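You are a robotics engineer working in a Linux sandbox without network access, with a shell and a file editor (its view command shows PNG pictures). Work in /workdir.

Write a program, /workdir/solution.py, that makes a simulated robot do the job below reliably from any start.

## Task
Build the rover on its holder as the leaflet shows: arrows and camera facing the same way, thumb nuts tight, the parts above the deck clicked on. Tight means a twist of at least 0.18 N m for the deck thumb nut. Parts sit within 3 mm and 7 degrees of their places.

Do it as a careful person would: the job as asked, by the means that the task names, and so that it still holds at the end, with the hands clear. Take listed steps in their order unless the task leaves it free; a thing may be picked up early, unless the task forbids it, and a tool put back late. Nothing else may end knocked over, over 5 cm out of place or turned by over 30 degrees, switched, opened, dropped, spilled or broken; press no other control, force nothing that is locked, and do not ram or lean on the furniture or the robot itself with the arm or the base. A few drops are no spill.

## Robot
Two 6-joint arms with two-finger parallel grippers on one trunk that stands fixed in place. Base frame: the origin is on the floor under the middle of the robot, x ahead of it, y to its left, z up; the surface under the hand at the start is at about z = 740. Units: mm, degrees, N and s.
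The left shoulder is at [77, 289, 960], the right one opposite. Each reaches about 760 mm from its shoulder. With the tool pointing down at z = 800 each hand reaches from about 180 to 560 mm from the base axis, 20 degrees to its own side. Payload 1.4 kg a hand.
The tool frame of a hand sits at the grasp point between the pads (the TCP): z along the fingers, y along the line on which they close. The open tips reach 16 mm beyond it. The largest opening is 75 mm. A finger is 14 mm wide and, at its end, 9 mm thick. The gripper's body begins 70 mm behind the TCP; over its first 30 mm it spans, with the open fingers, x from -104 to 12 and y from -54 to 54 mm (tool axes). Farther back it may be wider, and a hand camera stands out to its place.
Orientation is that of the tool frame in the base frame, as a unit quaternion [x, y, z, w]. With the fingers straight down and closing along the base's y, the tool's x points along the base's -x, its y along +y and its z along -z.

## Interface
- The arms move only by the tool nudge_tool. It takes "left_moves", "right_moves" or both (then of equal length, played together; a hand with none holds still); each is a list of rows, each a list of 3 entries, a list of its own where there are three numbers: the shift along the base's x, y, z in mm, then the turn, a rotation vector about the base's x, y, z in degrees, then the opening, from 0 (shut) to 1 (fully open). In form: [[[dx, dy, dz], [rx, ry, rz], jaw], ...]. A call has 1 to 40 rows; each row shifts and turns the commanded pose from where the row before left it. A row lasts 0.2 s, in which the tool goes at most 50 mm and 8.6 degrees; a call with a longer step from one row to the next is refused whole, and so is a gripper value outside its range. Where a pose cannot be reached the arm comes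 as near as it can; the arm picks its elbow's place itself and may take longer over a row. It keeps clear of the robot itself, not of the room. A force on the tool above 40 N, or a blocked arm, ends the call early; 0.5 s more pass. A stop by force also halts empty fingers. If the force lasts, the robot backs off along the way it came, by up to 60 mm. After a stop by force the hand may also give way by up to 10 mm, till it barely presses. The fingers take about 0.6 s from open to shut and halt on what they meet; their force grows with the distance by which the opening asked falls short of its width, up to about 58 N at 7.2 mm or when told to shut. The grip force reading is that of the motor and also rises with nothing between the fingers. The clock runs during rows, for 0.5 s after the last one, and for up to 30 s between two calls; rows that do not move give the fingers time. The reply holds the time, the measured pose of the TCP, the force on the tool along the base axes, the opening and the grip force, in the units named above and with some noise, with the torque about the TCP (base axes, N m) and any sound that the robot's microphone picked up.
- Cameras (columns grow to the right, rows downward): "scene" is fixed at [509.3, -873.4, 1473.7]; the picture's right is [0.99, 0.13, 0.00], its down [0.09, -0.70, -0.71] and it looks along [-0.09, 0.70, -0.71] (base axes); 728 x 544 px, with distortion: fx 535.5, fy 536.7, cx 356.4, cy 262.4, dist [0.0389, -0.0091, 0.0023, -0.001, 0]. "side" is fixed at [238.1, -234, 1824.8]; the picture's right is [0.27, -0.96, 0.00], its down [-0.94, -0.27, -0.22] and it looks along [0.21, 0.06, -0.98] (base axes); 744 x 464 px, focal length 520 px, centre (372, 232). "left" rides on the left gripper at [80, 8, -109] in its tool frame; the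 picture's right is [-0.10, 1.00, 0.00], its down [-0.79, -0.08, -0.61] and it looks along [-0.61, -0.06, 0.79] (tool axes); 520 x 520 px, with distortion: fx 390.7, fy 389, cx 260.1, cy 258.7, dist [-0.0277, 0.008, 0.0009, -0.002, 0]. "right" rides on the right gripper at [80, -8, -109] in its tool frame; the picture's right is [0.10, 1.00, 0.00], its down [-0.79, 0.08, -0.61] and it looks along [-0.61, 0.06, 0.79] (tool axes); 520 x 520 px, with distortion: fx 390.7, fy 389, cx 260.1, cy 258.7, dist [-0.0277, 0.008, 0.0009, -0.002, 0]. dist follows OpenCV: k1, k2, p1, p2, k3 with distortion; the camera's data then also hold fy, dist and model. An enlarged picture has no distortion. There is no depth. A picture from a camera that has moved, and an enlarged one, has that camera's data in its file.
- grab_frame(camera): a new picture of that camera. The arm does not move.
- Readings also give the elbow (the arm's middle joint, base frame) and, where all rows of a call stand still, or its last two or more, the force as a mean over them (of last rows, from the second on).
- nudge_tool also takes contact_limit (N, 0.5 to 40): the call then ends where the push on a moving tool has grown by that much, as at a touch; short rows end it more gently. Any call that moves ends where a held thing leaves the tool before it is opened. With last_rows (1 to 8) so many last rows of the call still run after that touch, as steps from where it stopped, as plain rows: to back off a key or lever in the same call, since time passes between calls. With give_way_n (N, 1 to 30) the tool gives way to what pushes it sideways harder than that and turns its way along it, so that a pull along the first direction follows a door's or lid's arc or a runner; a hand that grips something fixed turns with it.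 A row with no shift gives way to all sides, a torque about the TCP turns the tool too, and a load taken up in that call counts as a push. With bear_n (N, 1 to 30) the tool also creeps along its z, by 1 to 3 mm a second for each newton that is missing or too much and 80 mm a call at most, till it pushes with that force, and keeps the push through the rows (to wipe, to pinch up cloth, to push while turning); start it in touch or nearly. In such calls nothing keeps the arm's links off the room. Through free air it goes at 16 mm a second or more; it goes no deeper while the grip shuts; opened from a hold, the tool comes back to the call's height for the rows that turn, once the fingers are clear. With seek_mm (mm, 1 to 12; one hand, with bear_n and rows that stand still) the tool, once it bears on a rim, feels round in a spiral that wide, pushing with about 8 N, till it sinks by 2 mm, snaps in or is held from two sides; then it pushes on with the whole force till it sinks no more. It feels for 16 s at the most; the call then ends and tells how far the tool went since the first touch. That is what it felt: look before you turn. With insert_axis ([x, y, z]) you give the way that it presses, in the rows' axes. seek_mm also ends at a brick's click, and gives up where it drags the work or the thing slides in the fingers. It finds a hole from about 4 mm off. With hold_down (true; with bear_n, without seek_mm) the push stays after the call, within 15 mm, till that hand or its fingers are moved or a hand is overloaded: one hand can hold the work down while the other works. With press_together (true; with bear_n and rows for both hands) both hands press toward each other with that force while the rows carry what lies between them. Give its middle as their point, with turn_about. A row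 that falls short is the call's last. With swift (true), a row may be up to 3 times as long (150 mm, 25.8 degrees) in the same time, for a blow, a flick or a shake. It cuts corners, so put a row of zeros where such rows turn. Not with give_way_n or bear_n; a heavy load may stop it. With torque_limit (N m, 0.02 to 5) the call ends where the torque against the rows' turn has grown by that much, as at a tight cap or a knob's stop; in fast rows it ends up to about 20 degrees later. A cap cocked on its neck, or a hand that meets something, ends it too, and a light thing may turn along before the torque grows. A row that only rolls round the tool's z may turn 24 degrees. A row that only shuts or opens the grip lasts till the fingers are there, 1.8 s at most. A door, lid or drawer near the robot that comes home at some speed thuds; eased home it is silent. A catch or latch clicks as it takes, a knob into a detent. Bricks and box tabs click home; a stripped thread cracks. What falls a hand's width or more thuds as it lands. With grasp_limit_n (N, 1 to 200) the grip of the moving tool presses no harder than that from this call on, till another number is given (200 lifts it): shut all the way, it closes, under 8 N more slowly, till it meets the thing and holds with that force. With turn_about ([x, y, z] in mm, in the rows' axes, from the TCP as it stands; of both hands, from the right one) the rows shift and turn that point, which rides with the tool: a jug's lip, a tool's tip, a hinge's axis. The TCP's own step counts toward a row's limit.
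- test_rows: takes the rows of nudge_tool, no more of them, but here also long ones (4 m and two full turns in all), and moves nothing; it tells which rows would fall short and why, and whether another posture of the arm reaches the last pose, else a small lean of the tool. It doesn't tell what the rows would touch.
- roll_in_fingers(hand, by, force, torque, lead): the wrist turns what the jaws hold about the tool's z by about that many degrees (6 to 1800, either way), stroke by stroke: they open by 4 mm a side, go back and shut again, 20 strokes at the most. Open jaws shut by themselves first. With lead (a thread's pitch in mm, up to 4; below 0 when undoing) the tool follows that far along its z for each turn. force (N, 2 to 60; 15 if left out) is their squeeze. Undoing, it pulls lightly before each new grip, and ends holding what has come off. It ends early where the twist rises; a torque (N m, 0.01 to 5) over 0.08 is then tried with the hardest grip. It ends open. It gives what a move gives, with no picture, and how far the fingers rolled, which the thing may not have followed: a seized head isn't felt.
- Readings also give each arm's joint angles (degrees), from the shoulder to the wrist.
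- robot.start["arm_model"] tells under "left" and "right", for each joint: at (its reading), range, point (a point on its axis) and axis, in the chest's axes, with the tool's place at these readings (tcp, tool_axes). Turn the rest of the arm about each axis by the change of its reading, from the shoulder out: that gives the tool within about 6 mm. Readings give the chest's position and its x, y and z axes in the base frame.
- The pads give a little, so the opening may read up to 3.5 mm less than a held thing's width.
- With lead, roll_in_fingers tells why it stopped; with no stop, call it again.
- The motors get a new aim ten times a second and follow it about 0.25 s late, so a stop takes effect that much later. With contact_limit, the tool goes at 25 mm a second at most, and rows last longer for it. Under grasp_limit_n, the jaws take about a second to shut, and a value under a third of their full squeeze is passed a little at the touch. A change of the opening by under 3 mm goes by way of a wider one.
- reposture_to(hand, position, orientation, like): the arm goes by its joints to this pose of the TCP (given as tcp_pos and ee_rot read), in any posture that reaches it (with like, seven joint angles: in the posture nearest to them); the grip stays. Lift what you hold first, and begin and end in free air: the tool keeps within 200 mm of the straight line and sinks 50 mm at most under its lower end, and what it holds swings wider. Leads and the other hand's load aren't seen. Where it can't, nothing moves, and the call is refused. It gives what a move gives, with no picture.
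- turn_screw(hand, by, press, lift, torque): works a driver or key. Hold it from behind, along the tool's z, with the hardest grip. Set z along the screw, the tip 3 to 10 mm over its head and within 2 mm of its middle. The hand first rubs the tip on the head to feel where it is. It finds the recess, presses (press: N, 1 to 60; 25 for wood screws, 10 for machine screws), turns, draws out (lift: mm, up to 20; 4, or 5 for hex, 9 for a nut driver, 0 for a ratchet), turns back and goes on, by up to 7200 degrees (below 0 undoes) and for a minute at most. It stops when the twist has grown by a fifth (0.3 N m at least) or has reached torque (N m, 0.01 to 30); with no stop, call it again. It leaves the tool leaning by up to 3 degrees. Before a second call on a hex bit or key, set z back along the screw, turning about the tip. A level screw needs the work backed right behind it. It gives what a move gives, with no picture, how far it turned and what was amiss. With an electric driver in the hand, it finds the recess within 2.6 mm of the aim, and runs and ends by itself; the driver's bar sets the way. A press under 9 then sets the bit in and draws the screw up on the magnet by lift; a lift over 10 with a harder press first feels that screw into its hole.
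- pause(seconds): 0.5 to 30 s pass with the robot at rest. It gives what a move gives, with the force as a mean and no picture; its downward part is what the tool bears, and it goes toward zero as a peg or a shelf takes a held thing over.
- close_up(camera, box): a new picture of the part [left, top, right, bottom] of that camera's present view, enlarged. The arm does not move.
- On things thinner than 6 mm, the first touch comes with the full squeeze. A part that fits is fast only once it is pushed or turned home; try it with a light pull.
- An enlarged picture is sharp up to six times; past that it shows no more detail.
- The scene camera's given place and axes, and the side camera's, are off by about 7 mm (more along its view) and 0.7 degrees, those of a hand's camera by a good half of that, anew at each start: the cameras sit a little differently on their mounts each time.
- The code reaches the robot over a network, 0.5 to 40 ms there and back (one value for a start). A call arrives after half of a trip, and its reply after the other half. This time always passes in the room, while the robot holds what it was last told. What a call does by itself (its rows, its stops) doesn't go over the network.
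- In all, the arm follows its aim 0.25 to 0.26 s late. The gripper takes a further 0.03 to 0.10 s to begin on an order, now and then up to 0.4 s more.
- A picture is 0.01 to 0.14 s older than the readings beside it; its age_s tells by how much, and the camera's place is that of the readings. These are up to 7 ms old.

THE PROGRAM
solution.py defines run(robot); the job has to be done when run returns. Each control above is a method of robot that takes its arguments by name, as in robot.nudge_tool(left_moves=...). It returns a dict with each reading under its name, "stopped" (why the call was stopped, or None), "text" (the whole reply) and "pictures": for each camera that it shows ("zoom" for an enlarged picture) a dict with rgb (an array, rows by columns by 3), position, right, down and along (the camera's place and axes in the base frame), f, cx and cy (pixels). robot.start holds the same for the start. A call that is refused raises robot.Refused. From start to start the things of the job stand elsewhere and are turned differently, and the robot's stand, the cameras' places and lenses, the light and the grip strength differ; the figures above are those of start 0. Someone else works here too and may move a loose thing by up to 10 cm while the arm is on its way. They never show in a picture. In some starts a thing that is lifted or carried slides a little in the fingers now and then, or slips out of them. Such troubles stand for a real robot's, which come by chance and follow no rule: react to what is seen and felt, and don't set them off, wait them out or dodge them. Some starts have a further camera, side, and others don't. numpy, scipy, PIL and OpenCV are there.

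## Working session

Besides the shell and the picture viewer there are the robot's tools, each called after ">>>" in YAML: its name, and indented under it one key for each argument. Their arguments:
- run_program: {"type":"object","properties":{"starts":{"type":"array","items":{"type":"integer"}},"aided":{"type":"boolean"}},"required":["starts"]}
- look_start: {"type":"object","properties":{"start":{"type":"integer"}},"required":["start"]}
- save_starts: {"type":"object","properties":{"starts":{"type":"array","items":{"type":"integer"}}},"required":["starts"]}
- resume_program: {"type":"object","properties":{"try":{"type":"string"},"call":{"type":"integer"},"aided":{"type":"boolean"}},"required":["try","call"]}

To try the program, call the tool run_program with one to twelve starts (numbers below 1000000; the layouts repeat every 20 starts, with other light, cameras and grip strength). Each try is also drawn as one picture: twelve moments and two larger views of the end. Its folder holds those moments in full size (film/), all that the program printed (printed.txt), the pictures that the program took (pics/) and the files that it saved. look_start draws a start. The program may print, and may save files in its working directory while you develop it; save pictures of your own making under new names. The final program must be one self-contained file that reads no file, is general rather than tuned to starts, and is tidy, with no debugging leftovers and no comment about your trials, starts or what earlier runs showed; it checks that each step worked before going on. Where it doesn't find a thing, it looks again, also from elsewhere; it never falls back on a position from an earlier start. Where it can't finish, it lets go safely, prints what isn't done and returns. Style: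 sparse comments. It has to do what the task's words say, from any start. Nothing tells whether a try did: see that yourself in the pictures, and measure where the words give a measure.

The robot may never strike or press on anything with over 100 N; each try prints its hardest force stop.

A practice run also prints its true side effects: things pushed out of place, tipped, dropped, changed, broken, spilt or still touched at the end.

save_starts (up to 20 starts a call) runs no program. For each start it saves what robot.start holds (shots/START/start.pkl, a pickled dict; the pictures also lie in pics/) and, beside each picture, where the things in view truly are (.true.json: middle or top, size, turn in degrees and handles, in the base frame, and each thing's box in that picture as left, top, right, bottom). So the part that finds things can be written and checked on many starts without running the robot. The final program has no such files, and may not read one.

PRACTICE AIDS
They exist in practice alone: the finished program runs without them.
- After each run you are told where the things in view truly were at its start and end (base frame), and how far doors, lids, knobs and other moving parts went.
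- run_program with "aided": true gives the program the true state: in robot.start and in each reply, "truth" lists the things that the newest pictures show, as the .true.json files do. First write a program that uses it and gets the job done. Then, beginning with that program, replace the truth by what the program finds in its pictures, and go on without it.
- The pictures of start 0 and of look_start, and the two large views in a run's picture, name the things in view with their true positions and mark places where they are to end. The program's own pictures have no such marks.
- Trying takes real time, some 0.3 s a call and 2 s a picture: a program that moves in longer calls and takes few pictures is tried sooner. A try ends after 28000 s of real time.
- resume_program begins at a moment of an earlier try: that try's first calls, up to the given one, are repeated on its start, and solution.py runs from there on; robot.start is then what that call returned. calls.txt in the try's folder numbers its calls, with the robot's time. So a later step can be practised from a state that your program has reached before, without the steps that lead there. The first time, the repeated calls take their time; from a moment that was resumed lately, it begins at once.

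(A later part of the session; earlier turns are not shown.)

```bash
cd /workdir; cat src/10_base.py src/20_shape.py src/25_parts.py
```

```text
"""Builds the rover: finds the parts by fitting their shapes to camera pictures, then fits them in the leaflet's order."""
import copy
import functools
import itertools
import re

import cv2
import numpy as np
from scipy.ndimage import distance_transform_edt
from scipy.optimize import least_squares
from scipy.spatial import ConvexHull, cKDTree
from scipy.spatial.transform import Rotation

TABLE = 740.0
UP = np.array([0.0, 0.0, 1.0])
DEG = np.pi / 180


# ---------------------------------------------------------------- poses

def spin(axis, degrees):
    """Rotation matrices about a coordinate axis, for one angle or an array of them."""
    a = np.asarray(degrees, float) * DEG
    i, j = (axis + 1) % 3, (axis + 2) % 3
    R = np.zeros(a.shape + (3, 3))
    R[..., axis, axis] = 1
    R[..., i, i] = R[..., j, j] = np.cos(a)
    R[..., j, i] = np.sin(a)
    R[..., i, j] = -np.sin(a)
    return R


def pose(p=(0, 0, 0), R=np.eye(3)):
    p, R = np.asarray(p, float), np.asarray(R, float)
    T = np.zeros(np.broadcast_shapes(p.shape[:-1], R.shape[:-2]) + (4, 4))
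    T[..., :3, :3], T[..., :3, 3], T[..., 3, 3] = R, p, 1
    return T


def flat(x, y, z, yaw=0.0):
    return pose((x, y, z), spin(2, yaw))


def inv(T):
    R = np.swapaxes(T[..., :3, :3], -1, -2)
    return pose(-(R @ T[..., :3, 3:])[..., 0], R)


def apply(T, X):
    return np.asarray(X, float) @ np.swapaxes(T[..., :3, :3], -1, -2) + (T[:3, 3] if T.ndim == 2 else T[..., None, :3, 3])


def shifted(T, d):
    T = T.copy()
    T[..., :3, 3] += d
    return T


def twist_pose(v):
    """Pose from a shift in mm and a rotation vector in degrees."""
    v = np.asarray(v, float)
    return pose(v[..., :3], Rotation.from_rotvec(v[..., 3:] * DEG).as_matrix())


def pose_twist(T):
    return np.concatenate([T[..., :3, 3], Rotation.from_matrix(T[..., :3, :3]).as_rotvec() / DEG], -1)


def yaw_of(T):
    return np.arctan2(T[1, 0] - T[0, 1], T[0, 0] + T[1, 1]) / DEG


def angle(a, b):
    return np.arccos(np.clip(np.sum(unit(a) * unit(b), -1), -1, 1)) / DEG


def norm(v):
    return np.linalg.norm(v, axis=-1)


def unit(v):
    v = np.asarray(v, float)
    return v / np.maximum(norm(v), 1e-9)[..., None]


def wrap(a, period=360.0):
    return (a + period / 2) % period - period / 2


# ---------------------------------------------------------------- shapes

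COLOURS = ['wood', 'black', 'grey', 'white', 'steel', 'green', 'blue', 'red', 'yellow', 'beech', 'any']


class Solid:
    """A convex piece of one colour. Its edges are 'all' used, only the 'outline', that of its 'walls', or 'none'."""

    def __init__(self, points, colour, edges='all'):
        hull = ConvexHull(np.asarray(points, float))
        self.points, self.colour, self.kind = hull.points[hull.vertices], colour, edges
        self.planes = np.unique(hull.equations.round(5), axis=0)
        self.faces = np.concatenate([hull.points[hull.simplices], hull.equations[:, None, :3]], 1)
        face, side = np.nonzero(hull.neighbors > np.arange(len(hull.simplices))[:, None])
        a, b = hull.equations[face, :3], hull.equations[hull.neighbors[face, side], :3]
        ends = [hull.points[hull.simplices[face, (side + k) % 3]] for k in (1, 2)]
        bend = angle(a, b)
        level = np.maximum(np.abs(a[:, 2]), np.abs(b[:, 2])) > 0.9999
        keep = (bend > 0.3) & (edges != 'none') & ~(level & (edges == 'walls'))
        self.edges = np.stack(ends + [a, b], 1)[keep]
        self.sharp = (bend[keep] > 40) & (edges == 'all')

    def moved(self, T):
        return Solid(apply(T, self.points), self.colour, self.kind)


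class Mark:
    """A closed line on a flat face: the rim of a hole or of a printed patch."""

    def __init__(self, points, colour, normal=UP):
        self.points, self.colour, self.normal = np.asarray(points, float), colour, np.asarray(normal, float)
        n = np.tile(self.normal, (len(self.points), 1))
        self.edges = np.stack([self.points, np.roll(self.points, -1, 0), n, n], 1)
        self.sharp = np.ones(len(n), bool)

    def moved(self, T):
        return Mark(apply(T, self.points), self.colour, T[:3, :3] @ self.normal)


def ring(r, z, at=(0, 0), n=32):
    a = np.arange(n) * 2 * np.pi / n
    r = r / np.sqrt(np.cos(np.pi / n))
    return np.c_[at[0] + r * np.cos(a), at[1] + r * np.sin(a), np.full(n, float(z))]


def square(hx, hy, z, at=(0, 0)):
    return np.array([[at[0] + i * hx, at[1] + j * hy, z] for i, j in ((1, 1), (-1, 1), (-1, -1), (1, -1))], float)


def lathe(profile, colour, at=(0, 0), edges='all', n=32):
    return Solid(np.vstack([ring(r, z, at, n) for r, z in profile]), colour, edges)


def block(hx, hy, z0, z1, colour, at=(0, 0), round_=0.0, edges='all'):
    corners = np.vstack([square(hx - round_, hy - round_, z, at) for z in (z0 + round_, z1 - round_)])
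    if round_:
        signs = np.sign(corners - corners.mean(0))
        steps = unit([s for s in itertools.product((0, 1), repeat=3) if any(s)])
        corners = (corners[:, None] + 1.04 * round_ * signs[:, None] * steps).reshape(-1, 3)
        corners = np.clip(corners, [at[0] - hx, at[1] - hy, z0], [at[0] + hx, at[1] + hy, z1])
    return Solid(corners, colour, 'outline' if round_ and edges == 'all' else edges)


class Shape:
    """Solids and marks that move as one body."""

    def __init__(self, pieces):
        self.pieces = pieces
        self.solids = [p for p in pieces if isinstance(p, Solid)]
        self.edges = np.concatenate([p.edges for p in pieces])
        self.sharp = np.concatenate([p.sharp for p in pieces])
        owner = np.concatenate([np.full(len(p.edges), i) for i, p in enumerate(pieces)])
        self.middles = np.array([p.points.mean(0) for p in pieces])[owner]
        self.colours = np.array([COLOURS.index(p.colour) for p in pieces])[owner]
        self.points = np.vstack([s.points for s in self.solids])
        self.centre = (self.points.min(0) + self.points.max(0)) / 2
        self.radius = norm(self.points - self.centre).max()
        self.balls = np.array([[*s.points.mean(0), norm(s.points - s.points.mean(0)).max()] for s in self.solids])

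    @functools.lru_cache(maxsize=None)
    def skin(self, spacing):
        """Points spread over the surface, with their normals and colours."""
        faces = np.concatenate([s.faces for s in self.solids])
        colours = np.concatenate([np.full(len(s.faces), COLOURS.index(s.colour)) for s in self.solids])
        sides = faces[:, 1:3] - faces[:, :1]
        area = np.cumsum(norm(np.cross(sides[:, 0], sides[:, 1]))) / 2
        k = np.searchsorted(area, np.arange(0, area[-1], spacing ** 2))
        u = np.arange(len(k))[:, None] * [0.7548777, 0.5698403] % 1
        u = np.where(u.sum(1, keepdims=True) > 1, 1 - u, u)
        X, normals, colours = faces[k, 0] + np.einsum('ij,ijk->ik', u, sides[k]), faces[k, 3], colours[k]
        for mark in self.pieces:
            if isinstance(mark, Mark):
                sense = np.cross(mark.edges[:, 1] - mark.points, X[:, None] - mark.points) @ mark.normal
                on = (np.abs((X - mark.points[0]) @ mark.normal) < 0.2) & (np.abs(np.sign(sense).sum(1)) == len(mark.points))
                colours[on] = COLOURS.index(mark.colour)
        bare = self.gap(X + 0.3 * normals) > 0
        return X[bare], normals[bare], colours[bare]

    @functools.lru_cache(maxsize=None)
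    def cloud(self, spacing):
        """Corners and surface points, for keeping clear of."""
        X, normals, _ = self.skin(spacing)
        X = np.vstack([self.points, X[normals[:, 2] > -0.9] if self.radius > 80 else X])
        return X[np.unique(np.floor(X / (0.6 * spacing)), axis=0, return_index=True)[1]]

    def hides(self, eye, X, grow=-0.15):
        """Which of the points X lie behind or inside the body, seen from eye."""
        rays, to = X - eye, self.balls[:, :3] - eye
        near = np.sum(to * to, 1)[:, None] - (to @ unit(rays).T) ** 2 < (self.balls[:, 3:] + max(grow, 0)) ** 2
        out = np.zeros(len(X), bool)
        for k in np.nonzero(near.any(1))[0]:
            planes, which = self.solids[k].planes, np.nonzero(near[k] & ~out)[0]
            room = grow - planes[:, :3] @ eye - planes[:, 3]
            rate = (planes[:, :3] / (room[:, None] + 1e-9)) @ rays[which].T
            enter = rate[room < 0].min(0, initial=np.inf)
            out[which] = (enter > 1) & (enter > rate[room >= 0].max(0, initial=0))
        return out

    def gap(self, X):
        """Roughly how far the points X are from the body; below zero inside it."""
        return np.min([(X @ s.planes[:, :3].T + s.planes[:, 3]).max(-1) for s in self.solids], 0)


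class Field:
    """The distance to a shape, looked up on a grid; it levels off at the margin."""

    def __init__(self, shape, cell, margin):
        self.low, self.cell = shape.points.min(0) - margin, cell
        axes = [np.arange(low, high + margin, cell) for low, high in zip(self.low, shape.points.max(0))]
        outside = np.array([shape.gap(layer) > cell / 4 for layer in np.stack(np.meshgrid(*axes, indexing='ij'), -1)])
        self.values = np.minimum(cell * distance_transform_edt(outside), margin - cell).astype(np.float32)

    def __call__(self, X):
        index = (X * np.float32(1 / self.cell) + np.float32(0.5 - self.low / self.cell)).astype(np.int32)
        return self.values.take(np.ravel_multi_index(np.moveaxis(index, -1, 0), self.values.shape, mode='clip'))


# ---------------------------------------------------------------- the kit

X_AXIS, Y_AXIS = np.eye(3)[:2]
Z_TO_Y = pose(R=spin(0, -90))
PLATE = 4.0
CHASSIS_TOP = TABLE + 30
STUDS = [spin(2, way)[:, 0] * 87 for way in (270, 30, 150)]
STUD_TOP = 53.3
DECK_TOP = 44.0
PINS = [(i * 22, 52 + j * 14) for i in (-1, 1) for j in (-1, 1)]


def plate(colour, arrow, thickness):
    """The six-sided plate of chassis and deck, its top at z = 0, its arrow pointing along -y."""
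    rim = []
    for k in range(6):
        sides = spin(2, [90 + 60 * k, 150 + 60 * k])[:, :2, 0]
        corner = np.linalg.solve(sides, np.roll([95, 103], k) - 6.2)
        rim += list(corner + 6.2 * spin(2, np.linspace(90, 150, 4) + 60 * k)[:, :2, 0])
    return [Solid([[x, y, z] for x, y in rim for z in (0, -thickness)], colour),
            Mark([[-11, -arrow, 0.1], [11, -arrow, 0.1], [0, -arrow - 20, 0.1]], 'yellow')]


def pocket(T, hx, hy, height):
    walls = []
    for k, (a, b) in enumerate([(hx, hy), (hy, hx)] * 2):
        section = ((b, 0), (b + 2.65, 0), (b + 2.65, height), (b + 1.4, height), (b, height - 2.1))
        wall = Solid([[x, y, z] for x in (-a - 2.65, a + 2.65) for y, z in section], 'blue')
        walls.append(wall.moved(T @ flat(0, 0, 0, 90 * k)))
    return walls


def peg(half, z0, z1, colour, at=(0, 0)):
    return Solid(np.vstack([square(half, half, z0, at), square(half, half, z1 - 2.4, at),
                            square(half - 1.2, half - 1.2, z1, at)]), colour)


def drive_pieces():
    def axle(y):
        return pose((-11, y, 12.45)) @ Z_TO_Y

    roller = lathe([(2.9, -8.5), (4.5, -3), (4.5, 3), (2.9, 8.5)], 'black', edges='outline', n=10)
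    roller = roller.moved(pose((23.15, 0, 0), spin(0, 90)))
    spoke = block(4.7, 2.7, -2.9, 2.9, 'white', (20.7, 0), edges='outline')
    pieces = [block(22.4, 17.4, 0, 24.7, 'black', round_=1.5),
              lathe([(3.7, 17.4), (3.7, 27.8)], 'yellow', edges='walls', n=12).moved(axle(0)),
              lathe([(18.45, 27.8), (18.45, 46.9)], 'white', n=24).moved(axle(0))]
    for k in range(12):
        row = axle(32.9 if k % 2 else 42.9) @ flat(0, 0, 0, 30 * k)
        pieces += [roller.moved(row), spoke.moved(row @ flat(0, 0, 0, 30))]
    return pieces


def finger(side, gap):
    levels = ((15.4, -7.3, 2.75, 0.2, 2.5), (-11.2, -28.4, 7.6, 0.7, 4), (-58.5, -78, 27.1, 5.3, 10))
    cuts = [[[x, side * (gap / 2 + y), z] for x, y in ((6.8, 0), (6.8, front), (back, inner), (back, outer))]
            for z, back, front, inner, outer in levels]
    return [Solid(cuts[k] + cuts[k + 1], 'black', 'walls') for k in (0, 1)]


@functools.lru_cache(maxsize=None)
def hand_shape(gap):
    """What a hand's camera sees of that hand."""
    return Shape(finger(-1, gap) + finger(1, gap) + [block(58, max(54, gap / 2 + 27), -100, -55, 'black', (-46, 0), edges='none')])


FINGER = Shape(finger(1, 0) + [block(7, 4.5, -20, 16, 'black', (0, 4.5))])
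BODY = Shape([block(58, 54, -100, -58, 'black', (-46, 0)), lathe([(38, -100), (38, -205)], 'black', (-44, 0), n=8),
              block(45, 14, -116, -100, 'black', (30, 0)),
              block(13, 25, -26, 1, 'black').moved(pose((80, 0, -109), spin(1, -37.6)))])


class Kind:
    """A sort of thing: its shape, the ways down in which it can rest, and the turns that leave it the same or alike."""

    def __init__(self, name, pieces, downs=(-UP,), period=360, alike=0, two_ended=False):
        self.name, self.shape, self.period, self.alike = name, Shape(pieces), period, alike
        self.colour = pieces[0].colour
        self.downs = unit(downs)
        self.twins = pose(R=spin(2, np.arange(0, 360, period or 15)))
        if two_ended:
            self.twins = np.vstack([self.twins, self.twins @ pose(2 * self.shape.centre, spin(0, 180))])

    def resting(self, down, x=0.0, y=0.0, yaw=0.0):
        """Its pose with its middle over a place on the table."""
        lean = np.cross(down, -UP)
        axis = unit(lean) if norm(lean) > 1e-6 else X_AXIS
        R = spin(2, yaw) @ Rotation.from_rotvec(axis * angle(down, -UP) * DEG).as_matrix()
        middle = R @ self.shape.centre
        return pose((x - middle[0], y - middle[1], TABLE - (self.shape.points @ R[2]).min()), R)


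CHASSIS = Kind('chassis', plate('blue', 48, 5) + pocket(flat(0, -3.9, 0), 34, 17, 8) +
               [wall for k in range(3) for wall in pocket(flat(0, 0, 0, 120 * k) @ flat(0, 72.2, 0), 23.2, 18.3, 7.6)] +
               [lathe([(3, 0), (3, STUD_TOP - 3), (2.2, STUD_TOP)], 'steel', at[:2], n=16) for at in STUDS] +
               [Mark(ring(3.5, 0, (x, 30)), 'any') for x in (-52.5, 52.5)], alike=60)
DECK = Kind('deck', plate('white', 40, PLATE) + [Mark(ring(3.5, 0, at[:2]), 'any') for at in STUDS] +
            [peg(8, 0, 23, 'white', (0, -2)), peg(4.5, 0, 10, 'white', (50, -22))] +
            [lathe([(3.55, 0), (3.55, 4)], 'yellow', at, n=16) for at in PINS] +
            [lathe([(1.6, 4), (1.6, 9.5), (0.9, 11)], 'yellow', at, n=12) for at in PINS], alike=60)
BATTERY = Kind('battery', [block(32.7, 15.85, 0, 24, 'green', round_=2.4), Mark(square(25.1, 11.1, 24.05), 'white')],
               (-UP, UP, Y_AXIS, -Y_AXIS, X_AXIS, -X_AXIS), 180)
DRIVE = Kind('wheel drive', drive_pieces(),
             ((0, -0.33, -0.94), (0, -0.33, 0.94), -Y_AXIS, Y_AXIS, (-0.94, -0.33, 0), (0.99, 0.1, 0)))
SPACER = Kind('spacer', [lathe([(8, 0), (8, 40)], 'yellow'), Mark(ring(3.55, 40), 'any'), Mark(ring(3.55, 0), 'any', -UP)],
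              (-UP, X_AXIS), 0, two_ended=True)
NUT = Kind('thumb nut', [lathe([(13.75, 2), (13.75, 14.4)], 'black', edges='outline'),
                         lathe([(8, 0), (8, 2)], 'black', edges='none', n=12),
                         Mark(ring(4.75, 14.45), 'yellow'), Mark(ring(3.2, 14.45), 'any')], (-UP, UP, X_AXIS), 0)
BUTTON = Kind('stop button', [lathe([(15.05, 0), (15.05, 16.25)], 'yellow'),
                              lathe([(14.5, 19.8), (15.5, 20.8), (15.5, 26.7), (13.2, 28.8), (7.7, 30.4), (1, 31)], 'red',
                                    edges='outline')], (-UP, UP, X_AXIS), 0)
BOARD = Kind('driver board', [block(28, 20, 0, 1.4, 'green'), block(9.7, 10, 1.4, 17.9, 'steel')] +
             [block(4, 7, 1.4, 7.7, 'white', (x, 0)) for x in (-22.1, 22.1)] +
             [block(11.3, 2, 1.4, 2.7, 'black', (0, y)) for y in (-15.5, 15.5)] +
             [Mark(ring(2.07, 1.4, (x, y - 52), 16), 'any') for x, y in PINS],
             (-UP, UP, (0, 0.86, 0.52), (0, -0.86, 0.52)), 180)
MAST = Kind('mast', [block(17, 17, 0, 30, 'grey', round_=2.9), block(8, 8, 28, 86.2, 'grey', round_=1.3),
                     peg(4.5, 86.2, 95.2, 'grey')], (-UP, X_AXIS, (0.98, 0, 0.19)), 90)
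CAMERA = Kind('camera', [block(12.6, 12.6, 0, 16.8, 'black', round_=2), block(17, 8, 16.8, 46, 'black', (0, 2.4), 2),
                         lathe([(7, -13.5), (7, -5.6)], 'black', n=20).moved(pose((0, 0, 31.6)) @ Z_TO_Y)],
              (-UP, UP, X_AXIS, -X_AXIS, (0, 1, 0.07), -Y_AXIS), alike=180)
REST = Kind('wheel rest', [block(115, 20, 0, 20, 'wood')], period=180)
KIT = {BATTERY: 1, DRIVE: 3, SPACER: 3, NUT: 3, BUTTON: 1, BOARD: 1, MAST: 1, CAMERA: 1}
WEIGHTS = {BATTERY: 1.0, DRIVE: 0.9, DECK: 1.2, MAST: 0.4, CAMERA: 0.3}

# Where each part can be pinched: the point, the axis along which the fingers close, the width, and a cost.
PINCHES = {
    BATTERY: [((0, 0, 18), Y_AXIS, 31.7, 0), ((0, 0, 12), Y_AXIS, 31.7, 0.1), ((0, 0, 18), X_AXIS, 65.4, 1.5),
              ((0, 0, 12), UP, 24, 0.2)],
    DRIVE: [((0, 7, 17.5), X_AXIS, 44.8, 0), ((0, -3, 17.5), X_AXIS, 44.8, 0.3), ((-11, 14.8, 17.5), Y_AXIS, 64.5, 0.7),
            ((-11, 37.9, 14), X_AXIS, 55, 1.0), ((4, 5, 12.35), UP, 24.7, 0.2)],
    SPACER: [((0, 0, 29), Y_AXIS, 16, 0), ((0, 0, 20), Y_AXIS, 16, 0.15), ((0, 0, 35), Y_AXIS, 16, 0.5)],
    DECK: [((0, -2, 11.5), X_AXIS, 16, 0), ((0, -2, 11.5), Y_AXIS, 16, 0)],
    NUT: [((0, 0, 10.5), Y_AXIS, 27.5, 0), ((0, 0, 4.5), Y_AXIS, 27.5, 0.6)],
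    BUTTON: [((0, 0, 11), Y_AXIS, 30.5, 0), ((0, 0, 16), Y_AXIS, 30.5, 0.4), ((0, 0, 25), Y_AXIS, 31, 1.2)],
    BOARD: [((0, 0, 12.5), Y_AXIS, 20, 0), ((0, 0, 15), Y_AXIS, 20, 0.3), ((0, 0, 14), X_AXIS, 19.4, 0.4)],
    MAST: [((0, 0, 66), Y_AXIS, 16, 0), ((0, 0, 50), Y_AXIS, 16, 0.1), ((0, 0, 20), Y_AXIS, 34, 0.3)],
    CAMERA: [((0, 2.4, 30), X_AXIS, 34, 0), ((0, -1.5, 31.6), Y_AXIS, 23.9, 0.5)],
}
```

```bash
cd /workdir; cat src/40_arm.py src/45_world.py
```

```text
# ---------------------------------------------------------------- the arms

LOWER = np.array([-148, -88, 24, -88, 2, -118.0])
UPPER = np.array([173, 118, 175, 88, 178, 118.0])
STIFFNESS = np.array([80, 80, 80, 10, 10, 10]) * DEG
FASTEST = np.array([40, 35, 40, 45, 45, 60.0])
LAG = np.array([0.06, 0.06, 0.06, 0.16, 0.16, 0.16])
ROW = 0.2
SPAN = 75.0
FOCAL = 390.0
NO_LOAD = (0.0, np.zeros(3))
TIP = np.array([44.0, 0.0, 166.25])


def chain(side, q):
    """A point on each joint's axis, the axes, and the tool's pose, for joint angles q."""
    q = np.moveaxis(np.asarray(q, float), -1, 0)
    turn = spin(2, side * q[0])
    base = np.broadcast_to([60.0, -300.0 * side, 960.0], turn.shape[:-1])
    shoulder = base + 20 * turn[..., 0]
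    elbow = shoulder + 264 * (turn @ spin(1, q[1]))[..., 2]
    wrist = elbow + turn @ spin(1, q[1] + q[2]) @ np.array([-60.0, 0.0, 245.0])
    pitch = turn @ spin(1, q[1] + q[2] + q[3])
    hand = wrist + 74 * pitch[..., 2]
    R = pitch @ spin(0, side * (q[4] - 90)) @ spin(2, side * q[5])
    axes = [side * turn[..., 2]] + [turn[..., 1]] * 3 + [side * pitch[..., 0], side * R[..., 2]]
    return np.stack([base, shoulder, elbow, wrist, hand, hand], -2), np.stack(axes, -2), pose(hand + R @ TIP, R)


def solve(side, T):
    """Joint angles for the tool's pose; the elbow is left straight where it is out of reach."""
    R = T[..., :3, :3]
    x, y, z = np.moveaxis(T[..., :3, 3] - R @ TIP - [60.0, -300.0 * side, 960.0], -1, 0)
    turn = np.arctan2(y, x) / DEG
    M = spin(2, -turn) @ R
    pitch = wrap(np.arctan2(M[..., 0, 2], M[..., 2, 2]) / DEG - 140) + 140
    M = spin(1, -pitch) @ M
    swing = np.arctan2(-M[..., 1, 2], M[..., 2, 2]) / DEG
    roll = np.arctan2(-M[..., 0, 1], M[..., 0, 0]) / DEG
    r, z = np.hypot(x, y) - 20 - 74 * np.sin(pitch * DEG), z - 74 * np.cos(pitch * DEG)
    upper, fore = 264.0, np.hypot(60, 245)
    bend = np.arccos(np.clip((r * r + z * z - upper ** 2 - fore ** 2) / (2 * upper * fore), -1, 1))
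    lift = (np.arctan2(r, z) - np.arctan2(fore * np.sin(bend), upper + fore * np.cos(bend))) / DEG
    elbow = (bend + np.arctan2(60, 245)) / DEG
    return np.stack([side * turn, lift, elbow, pitch - lift - elbow, 90 + side * swing, side * roll], -1)


def leeway(q):
    """Degrees left to the nearest joint's end."""
    return np.minimum(q - LOWER - [0, 0, 1, 0, 0, 0], UPPER - q).min(-1)


def joint_torques(side, q, force, point):
    """Torques in N m that make up a force at a point of the hand."""
    points, axes, _ = chain(side, q)
    return np.sum(axes * np.cross(np.asarray(point)[..., None, :] - points, force), -1) / 1000


def own_weight(side, q):
    points, axes, T = chain(side, q)
    middles = [(points[..., 1, :] + points[..., 2, :]) / 2, (points[..., 2, :] + points[..., 3, :]) / 2,
               points[..., 3, :], points[..., 4, :], points[..., 4, :] + 70 * T[..., :3, 2]]
    return sum(np.sum(axes * np.cross(middle[..., None, :] - points, -UP), -1) * (np.arange(6) <= k + 1) * mass / 102
               for k, (middle, mass) in enumerate(zip(middles, (1.4, 1.0, 0.45, 0.35, 0.9))))


def friction(side, q):
    """Degrees by which each joint trails its aim; that grows with the joint's load."""
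    return [0.33, 0.45, 0.35, 0.5, 0.63, 0.57] + np.abs(own_weight(side, q)) * [0, 0.085, 0.09, 0.3, 0.3, 0]


def camera_pose(picture):
    U, _, V = np.linalg.svd(np.c_[picture['right'], picture['down'], picture['along']])
    return pose(picture['position'], U @ V)


class Errors:
    """How an arm differs from its readings: its stand, its joints' zeros, their flex and slack, its fingers' place."""
    SPREAD = np.r_[20, 20, 10, 1, 1, 3, 0.01, [1.5] * 2, [3] * 3, 0.001, [0.1] * 2, [0.7] * 2, 0.1, [0.06] * 6, [2] * 3, [0.3] * 3]
    USUAL = np.r_[[0] * 12, 0, 0.1, 0.1, 0.7, 0.3, 0, [-0.1] * 6, [0] * 6]

    def __init__(self, values=USUAL):
        self.values = values
        self.zero, self.flex, self.slack = values[6:24].reshape(3, 6)
        self.stand, self.tip = twist_pose(values[:6]), twist_pose(values[24:])


class Arm:
    """One arm, driven by its joints, with each aim set ahead by what friction and damping hold back."""

    def __init__(self, robot, name):
        self.robot, self.name, self.side = robot, name, 1 if name == 'right' else -1
        self.home = pose([60, -300 * self.side, 960])
        self.errors, self.jaw, self.load, self.clicked = Errors(), SPAN, NO_LOAD, False
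        self.read(robot.start)
        self.aim, self.rows = self.q.copy(), 0
        self.mount = inv(chain(self.side, self.q)[2]) @ camera_pose(robot.start['pictures'][name])
        self.camera, self.wood = self.mount, None

    def read(self, reply):
        p = reply[self.name + '_tcp_pos']
        turned = solve(self.side, pose(p, Rotation.from_quat(reply[self.name + '_ee_rot']).as_matrix()))
        joints = np.delete(reply[self.name + '_joint angles'], 2)
        self.q = solve(self.side, pose(p, chain(self.side, (turned + joints) / 2)[2][:3, :3]))
        self.overstretched = joints[2] < 18
        self.gap, self.stopped, self.text = reply[self.name + '_finger_gap'], reply.get('stopped'), reply.get('text', '')
        self.torque = np.array(reply[self.name + '_wrist_torque'])
        self.listen(self.text)

    def listen(self, text):
        """A part snaps as it clicks on, and pops as it comes off again."""
        for sound in re.findall('snap|pop', ' '.join(re.findall('heard.*', text))):
            self.clicked = sound == 'snap'

    def sag(self, q):
        """What must be added to the aims to bear the arm and its load: a weight at a point in the tool's frame."""
        weight, point = self.load
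        T = chain(self.side, q)[2]
        torque = joint_torques(self.side, q, weight * UP, T[..., :3, 3] + T[..., :3, :3] @ point)
        return torque / STIFFNESS - 0.02 * own_weight(self.side, q)

    def strain(self):
        return np.clip((self.aim - self.q - self.sag(self.q)) / friction(self.side, self.q), -1, 1)

    def offsets(self, q, strain, errors):
        return errors.zero + errors.flex * own_weight(self.side, q) + errors.slack * strain

    def tool_at(self, q, strain=0.0, errors=None):
        errors = errors or self.errors
        T = chain(self.side, q + self.offsets(q, strain, errors))[2]
        return self.home @ errors.stand @ inv(self.home) @ T @ errors.tip

    def rough_joints(self, T):
        return solve(self.side, self.home @ inv(self.errors.stand) @ inv(self.home) @ T @ inv(self.errors.tip)) - self.errors.zero

    def joints_for(self, T, strain=0.0):
        q = self.rough_joints(T)
        true = q + self.errors.zero
        return true - self.offsets(true - self.offsets(q, strain, self.errors), strain, self.errors)

    def nearest_joints(self, tools, strain=0.0, margin=(2.5, 9.5, 2.5)):
        """Joint angles for tool poses; where a joint would come too near its end, the tool leans in or out instead."""
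        across = unit(np.cross(tools[:, :3, 3] - self.home[:3, 3], UP))
        leans = np.r_[0, np.outer(np.arange(1, 50), [1, -1]).ravel()]
        turns = Rotation.from_rotvec((leans[:, None, None] * DEG * across).reshape(-1, 3)).as_matrix()
        q = self.joints_for(pose(tools[:, :3, 3], turns.reshape(len(leans), -1, 3, 3) @ tools[:, :3, :3]), strain)
        spare = (np.minimum(q - LOWER, UPPER - q)[..., 1:4] - margin).min(-1)
        best = np.argmax(np.minimum(spare, 0) - 0.01 * np.abs(leans)[:, None], 0)
        return np.clip(q[best, np.arange(len(tools))], LOWER + 1, UPPER - 1)

    @property
    def tool(self):
        return self.tool_at(self.q, self.strain())

    def synchronise(self, q=None):
        """Give the arm an aim outright, so that it is known again; tells whether the arm took it."""
        if q is None:
            self.aim = self.q.copy()
            q = self.q + self.sag(self.q) + self.overstretched * np.array([0, -18, 28, -12, 0, 0])
        q = np.clip(q, LOWER + 0.3, UPPER - 0.3)
        T = chain(self.side, q)[2]
        try:
            self.read(self.robot.reposture_to(hand=self.name, position=T[:3, 3].tolist(), like=np.insert(q, 2, 0).tolist(),
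                                              orientation=Rotation.from_matrix(T[:3, :3]).as_quat().tolist()))
        except self.robot.Refused:
            say('refused reposture')
            return False
        self.aim, self.rows = q, 0
        return True

    def refresh(self, rows=100):
        """The sum of many rows drifts, and a stop of either arm resets both: give the aim outright now and then."""
        if self.rows >= rows:
            self.synchronise(self.aim)

    def send(self, aims, **options):
        """Play joint aims, one for each row, split where a row would be too long; tells whether all were played."""
        path = [self.aim]
        for aim in np.clip(aims, LOWER + 0.3, UPPER - 0.3):
            step = pose_twist(inv(chain(self.side, path[-1])[2]) @ chain(self.side, aim)[2])
            path += list(np.linspace(path[-1], aim, 2 + int(max(norm(step[:3]) / 47, norm(step[3:]) / 8.2)))[1:])
        T = chain(self.side, path)[2]
        shifts = np.diff(T[:, :3, 3], axis=0)
        turns = Rotation.from_matrix(T[1:, :3, :3] @ T[:-1, :3, :3].transpose(0, 2, 1)).as_rotvec() / DEG
        rows = [[s, t, self.jaw / SPAN] for s, t in zip(shifts.tolist(), turns.tolist())]
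        for first in range(0, len(rows), 40):
            self.read(self.robot.nudge_tool(**{self.name + '_moves': rows[first:first + 40]}, **options))
            self.aim = path[min(first + 40, len(rows))]
            self.rows += len(rows[first:first + 40])
            if self.stopped or self.overstretched or 'short by' in self.text:
                stopped = self.stopped or 'out of reach'
                self.synchronise()
                self.stopped = stopped
                return False
        return True

    def follow(self, path, hold=2, extra=0.0, **options):
        """Run through joint angles, one for each row; extra are torques to be added."""
        path = np.vstack([self.q, path])
        steps = np.diff(path, axis=0)
        ways = np.sign(steps) * (np.abs(path - self.q).max(0) > 0.1)
        for k in range(1, len(ways)):
            ways[k] = np.where(np.abs(steps[k]) < 0.01, ways[k - 1], ways[k])
        lead = friction(self.side, path[1:])
        if np.abs(path - self.q).max() < 3:
            lead = np.clip((self.aim - self.q - self.sag(self.q)) * ways, lead, 1.4 * lead)
        aims = path[1:] + self.sag(path[1:]) + lead * ways + extra / STIFFNESS
        aims[:-1] += (steps[1:] + steps[:-1]) / 2 * LAG / ROW
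        return self.send(np.vstack([aims] + [aims[-1]] * hold), **options)

    def paced(self, route, speed):
        """One set of joint angles for each row along a route, easing in and out; speed is in mm a second."""
        route = np.vstack([np.linspace(a, b, 9)[:-1] for a, b in zip([self.q, *route], route)] + [route[-1]])
        T = chain(self.side, route)[2]
        steps = pose_twist(inv(T[:-1]) @ T[1:])
        seconds = np.r_[0, np.cumsum(np.max([norm(steps[:, :3]) / speed, norm(steps[:, 3:]) / min(38, speed / 2.5),
                                             np.max(np.abs(np.diff(route, axis=0)) / FASTEST, 1)], 0))]
        rise, fall = 1 + speed // 90, min(speed / 16, 4)
        k = np.arange(int(seconds[-1] / ROW + (rise + fall) / 2) + 1) + 0.5
        rate = np.minimum(np.minimum((k + 0.3) / rise, k[::-1] / fall), 1)
        at = np.cumsum(rate) / rate.sum() * seconds[-1]
        return np.stack([np.interp(at, seconds, joint) for joint in route.T], 1)

    def go(self, route, speed=180.0, hold=2, **options):
        return self.follow(self.paced(np.atleast_2d(route), speed), hold, **options)

    def glide(self, targets, speed=70.0, hold=2, point=None):
        """Move the tool along straight lines through the poses; for a point's sake, the wrist does the finest turn."""
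        tools = [self.tool]
        for T in targets:
            start, twist = tools[-1], pose_twist(inv(tools[-1]) @ T)
            tools += list(start @ twist_pose(np.linspace(0, 1, 2 + int(norm(twist[:3]) / 12))[1:, None] * twist))
        q = self.joints_for(np.array(tools), self.strain())
        steps = np.diff(q, axis=0)
        strain = np.where(np.abs(steps) > 0.1, np.sign(steps), self.strain())
        q = self.nearest_joints(np.array(tools[1:]), strain, 1.5)
        if point is not None and np.abs(q[:, 0] - self.q[0]).max() < 0.3:
            points, axes, _ = chain(self.side, q[-1])
            J = np.vstack([np.cross(axes, point - points).T * DEG, axes.T]) * np.c_[[3, 3, 3, 1, 1, 3]]
            q += np.outer(self.q[0] - q[:, 0], np.r_[1, np.linalg.lstsq(J[:, 1:], -J[:, 0], rcond=None)[0]])
        return self.go(np.clip(q, LOWER, UPPER), speed, hold)

    def pushing(self, force, point, q):
        """The aims that make a force at a point of the hand, with the joints at q."""
        ways = np.sign(self.joints_for(shifted(self.tool, 3 * unit(force))) - self.joints_for(self.tool))
        return q + self.sag(q) + friction(self.side, q) * ways + joint_torques(self.side, q, force, point) / STIFFNESS

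    def push(self, force, point, q=None, rows=4, hold=2):
        aim = self.pushing(force, point, self.q if q is None else q)
        return self.send(np.vstack([np.linspace(self.aim, aim, rows + 1)[1:]] + [aim] * hold))

    def rub(self, tools, point, force, grip=0.4):
        """Slide through the poses, one for each row, pressing a point of the hand down."""
        q = self.nearest_joints(tools, self.strain(), 1.5)
        along = unit(np.gradient(tools[:, :3, 3], axis=0))
        return self.follow(q, 1, joint_torques(self.side, q, force * (grip * along - UP)[:, None], point))

    def relax(self):
        return self.send(np.linspace(self.aim, self.q + self.sag(self.q), 3)[1:])

    def set_jaw(self, *widths):
        for width in widths:
            self.jaw = float(np.clip(width, 0, SPAN))
            self.send([self.aim])

    def snap(self, point=None, radius=None):
        """A picture, enlarged round a point if one is given, taken once the arm is still."""
        box = [0, 0, 520, 520]
        if point is not None:
            x, y, z = apply(inv(self.tool @ self.camera), point)
            half = np.clip(FOCAL * radius / max(z, 1), 44, 260)
            middle = np.clip(np.array([x, y]) * FOCAL / max(z, 1) + 260, half, 520 - half)
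            box = np.r_[middle - half, middle + half].round().astype(int).tolist()
        for _ in range(3):
            reply = self.robot.close_up(camera=self.name, box=box)
            self.listen(reply['text'])
            picture = reply['pictures']['zoom']
            if norm(picture['position'] - (chain(self.side, self.q)[2] @ self.mount)[:3, 3]) < 2.8:
                break
            say('moving', picture['position'] - (chain(self.side, self.q)[2] @ self.mount)[:3, 3])
            self.read(self.robot.pause(seconds=0.5))
        return picture

    def vantages(self, point, distance, slants=(10, 25, 40), rolls=(-40, 0, 40), rise=10):
        """Joint angles from which the camera sees a point just beyond the fingertips."""
        way, slant, roll = (g.ravel() for g in np.meshgrid(np.arange(0, 360, 20.0), slants, rolls))
        sight = spin(2, way) @ spin(1, -slant) @ np.array([[0, 1, 0], [1, 0, 0], [0, 0, -1.0]]) @ spin(2, roll)
        q = self.joints_for(pose(point - distance * sight[..., 2], sight @ spin(0, -rise)) @ inv(self.camera))
        return q[leeway(q) > 3]

    def calibrate(self, sightings):
        """Fit the errors to sightings: (q, strain, a thing's pose from the camera, its true pose)."""
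        q, strain, seen, true = (np.array(column) for column in zip(*sightings))

        def misfit(values):
            off = pose_twist(inv(true) @ self.tool_at(q, strain, Errors(values)) @ self.camera @ seen)
            return np.r_[(off / [0.5, 0.5, 0.6, 0.25, 0.25, 0.15]).ravel(), (values - Errors.USUAL) / Errors.SPREAD]

        result = least_squares(misfit, self.errors.values, x_scale=Errors.SPREAD, loss='soft_l1', f_scale=2.0, max_nfev=12)
        self.errors = Errors(result.x)
        return result.fun[:6 * len(q)].reshape(-1, 6)


# ---------------------------------------------------------------- the world

CHEST = np.array([[x, y, z] for x, z in ((184, 795), (184, 815), (182, 836), (172, 854), (130, 858), (90, 858), (50, 858))
                  for y in range(-450, 451, 12)], float)


class Thing:
    def __init__(self, kind, T):
        self.kind, self.shape, self.T = kind, kind.shape, T
        self.loose = kind in PINCHES
        self.failures, self.misses = [], 0

    def fail(self, tool):
        """Note a pose of the tool at which taking it failed."""
        self.failures.append(tool)
        self.misses += 1

    @property
    def middle(self):
        return apply(self.T, self.shape.centre)


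class World:
    """The things found so far, the points on the furniture, and a map of the table."""

    def __init__(self):
        self.things, self.furniture, self.doubts = [], CHEST, []
        self.fixtures = np.zeros(GRID.shape[:2], bool)
        self.open_table = np.zeros(GRID.shape[:2])

    def add(self, kind, fit):
        self.things.append(Thing(kind, fit.T))
        return self.things[-1]

    def changed(self, without, extra):
        """A copy with some things taken away and others added."""
        world = copy.copy(self)
        world.things = [t for t in self.things if t not in without] + extra
        return world

    def near(self, point, reach, without=()):
        return [t for t in self.things if t not in without and norm(t.middle - point) < reach + t.shape.radius]

    def bodies(self, point=np.zeros(3), reach=np.inf, without=()):
        return [(t.shape, t.T) for t in self.near(point, reach, without)]

    def points(self, point, reach, spacing, without=()):
        X = np.vstack([self.furniture] + [apply(T, shape.cloud(spacing)) for shape, T in self.bodies(point, reach, without)])
        return X[norm(X - point) < reach]

    def chart(self, views):
        """Take the table's extent and the large things on it from the views; those rise toward their far side."""
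        table = Map(views, self.bodies())
        self.fixtures = table.fixtures()
        points = [CHEST] + [ring(76, TABLE + z, t.T[:2, 3], 90) for t in self.things if t.kind is CHASSIS for z in (3, 10)]
        for patch in regions(self.fixtures, 2000):
            xy = GRID[::4, ::4][patch[::4, ::4]]
            tops = np.minimum(70 + 1.73 * (norm(xy) - norm(xy).min()), 260)
            rim = ~(cv2.erode(patch.astype(np.uint8), disc(14)) > 0)[::4, ::4][patch[::4, ::4]]
            points += [np.c_[xy, TABLE + tops], np.c_[xy, TABLE + tops / 2][rim], np.c_[xy, TABLE + 8 + 0 * tops][rim]]
        self.furniture = np.vstack(points)
        self.open_table = CELL * distance_transform_edt(table.table & ~self.fixtures & ~table.gaps())

    def find_plate(self, views, kind):
        height = CHASSIS_TOP if kind is CHASSIS else TABLE + PLATE
        for place in Map(views, self.bodies(), height).plates(kind.colour):
            for view in best_views(views, np.r_[place, height], 90)[:2]:
                fit = search(view, kind, place, 25, self.bodies())
                if fit.found > 0.4 and fit.match > 0.75:
                    return self.add(kind, fit)
        return None

    def find_rest(self, views):
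        """The wooden bar: its line comes from its edges, its place along that from its colour."""
        table = Map(views, self.bodies(), TABLE + 16)
        strips = cv2.morphologyEx(np.uint8(table.share['beech'] > 0.3), cv2.MORPH_CLOSE, disc(9))
        for strip in regions(strips * (self.open_table > 20), 1500)[:1]:
            place = GRID[strip].mean(0)
            fits = [search(view, REST, place, 35, self.bodies()) for view in best_views(views, np.r_[place, TABLE], 70)[:3]]
            if fits:
                poses = max(fits, key=lambda fit: fit.found * fit.seen).T @ pose(np.outer(np.arange(-90, 91, 3), X_AXIS))
                top = [[x, y, 20] for x in range(-114, 115, 3) for y in (-10, 0, 10)]
                beech = on_map(np.where(table.count > 0, table.share['beech'] - 0.25 * table.share['wood'], 0), apply(poses, top))
                self.things.append(Thing(REST, poses[np.argmax(beech.sum(1))]))

    def parts(self):
        return [(t.shape, t.T) for t in self.things if t.kind is not REST]

    def loose(self, kind):
        return [t for t in self.things if t.kind is kind and t.loose]

    def refit(self, view, thing, span):
        """Correct a thing's pose if the view shows it within span mm of where it was; gives the Fit."""
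        others = self.bodies(thing.middle, 110, [thing])
        fit = settle(view, thing.kind, slide(view, thing.shape, [grounded(thing.kind, thing.T)], span, others)[0], others)
        if thing.kind in (CAMERA, DECK) and thing.loose:
            fit = right_way_round(view, thing.kind, fit, others)
        say('refit', thing.kind.name, pose_twist(inv(thing.T) @ fit.T), fit.found, fit.match, fit.seen, view=view, item=(thing.shape, fit.T))
        if confirming(fit):
            thing.T = fit.T
        return fit

    def review(self, view, things, fallen=()):
        """Correct the things that the view shows, add new ones, and forget those whose place is bare or taken by another."""
        unsure = {}
        for thing in things:
            if view.inside(view.project(thing.middle), 10) and not confirming(self.refit(view, thing, 10)) and thing.loose:
                fit = Fit(view, thing.shape, thing.T, self.bodies(thing.middle, 110, [thing]))
                if fit.seen > 0.6 and thing.kind is not DECK or fit.seen > 0.3 and fit.wooden > 0.8:
                    unsure[thing] = fit
        self.things = [t for t in self.things if t not in unsure]
        self.notice([view], fallen)
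        for thing, fit in unsure.items():
            if fit.wooden < 0.7 and not any(norm(t.middle - thing.middle) < 22 for t in self.things):
                self.things.append(thing)
            else:
                say('gone', thing.kind.name, thing.middle)

    def notice(self, views, fallen=()):
        """Add the parts that the views show in unexplained places; what stays unexplained becomes a doubt."""
        doubts = []
        for _ in range(2):
            earlier, doubts = doubts, []
            table = Map(views, self.parts(), TABLE + 12)
            for spot in table.spots(self.open_table > 12):
                if any(norm(spot[0] - other[0]) < 3 for other in earlier) or not self.identify(views, *spot, fallen):
                    doubts.append(spot)
        self.doubts = [spot for spot in self.doubts if not on_map(table.count, spot[0])] + doubts

    def notice_aloft(self, view, kind, plate):
        """Add a part of this kind that has fallen on a plate of the rover."""
        top = plate.T[2, 3]
        others = [(t.shape, t.T) for t in self.things if t.middle[2] > top and t is not plate]
        share = Map([view], others, top + 10).share[kind.colour]
        for patch in regions((share > 0.5) & (norm(GRID - plate.T[:2, 3]) < 125), 70)[:4]:
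            fits = [search(view, kind, GRID[patch].mean(0), 12 + kind.shape.radius / 2, others, True, top + lift) for lift in (2, 22)]
            fit = max(fits, key=lambda f: f.score)
            say('aloft', kind.name, fit.T[:3, 3], fit.T[2, :3], fit.found, fit.match, fit.seen, view=view, item=(kind.shape, fit.T))
            middle = apply(fit.T, kind.shape.centre)
            if convincing(fit) and fit.found > 0.66 and norm(middle[:2] - plate.T[:2, 3]) < 125 and not self.occupied(middle, [plate]):
                return self.add(kind, fit)
        return None

    def occupied(self, point, without=()):
        return any(t.shape.gap(apply(inv(t.T), [point]))[0] < 3 for t in self.near(point, 5, without) if t.kind is not REST)

    def identify(self, views, place, area, colours, fallen):
        point = np.r_[place, TABLE + 12]
        near = self.bodies(point, 110, [t for t in self.things if t.kind is REST])
        if self.occupied(point):
            return False
        kinds = [kind for kind in KIT if colours[kind.colour] + colours['red'] * (kind is BUTTON) > 0.12
                 and area > 0.15 * kind.shape.radius ** 2]
        for view in best_views(views, point, 30, near)[:1] if kinds else ():
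            fits = {kind: search(view, kind, place, 12 + np.sqrt(area) / 2, near, kind in fallen) for kind in kinds}
            kind = max(fits, key=lambda k: gain(fits[k]))
            if convincing(fits[kind]) and not self.occupied(apply(fits[kind].T, kind.shape.centre)):
                say('noticed', kind.name, fits[kind].T[:3, 3], fits[kind].T[2, :3], fits[kind].found, fits[kind].match, view=view, item=(kind.shape, fits[kind].T))
                return self.add(kind, fits[kind])
        return False
```

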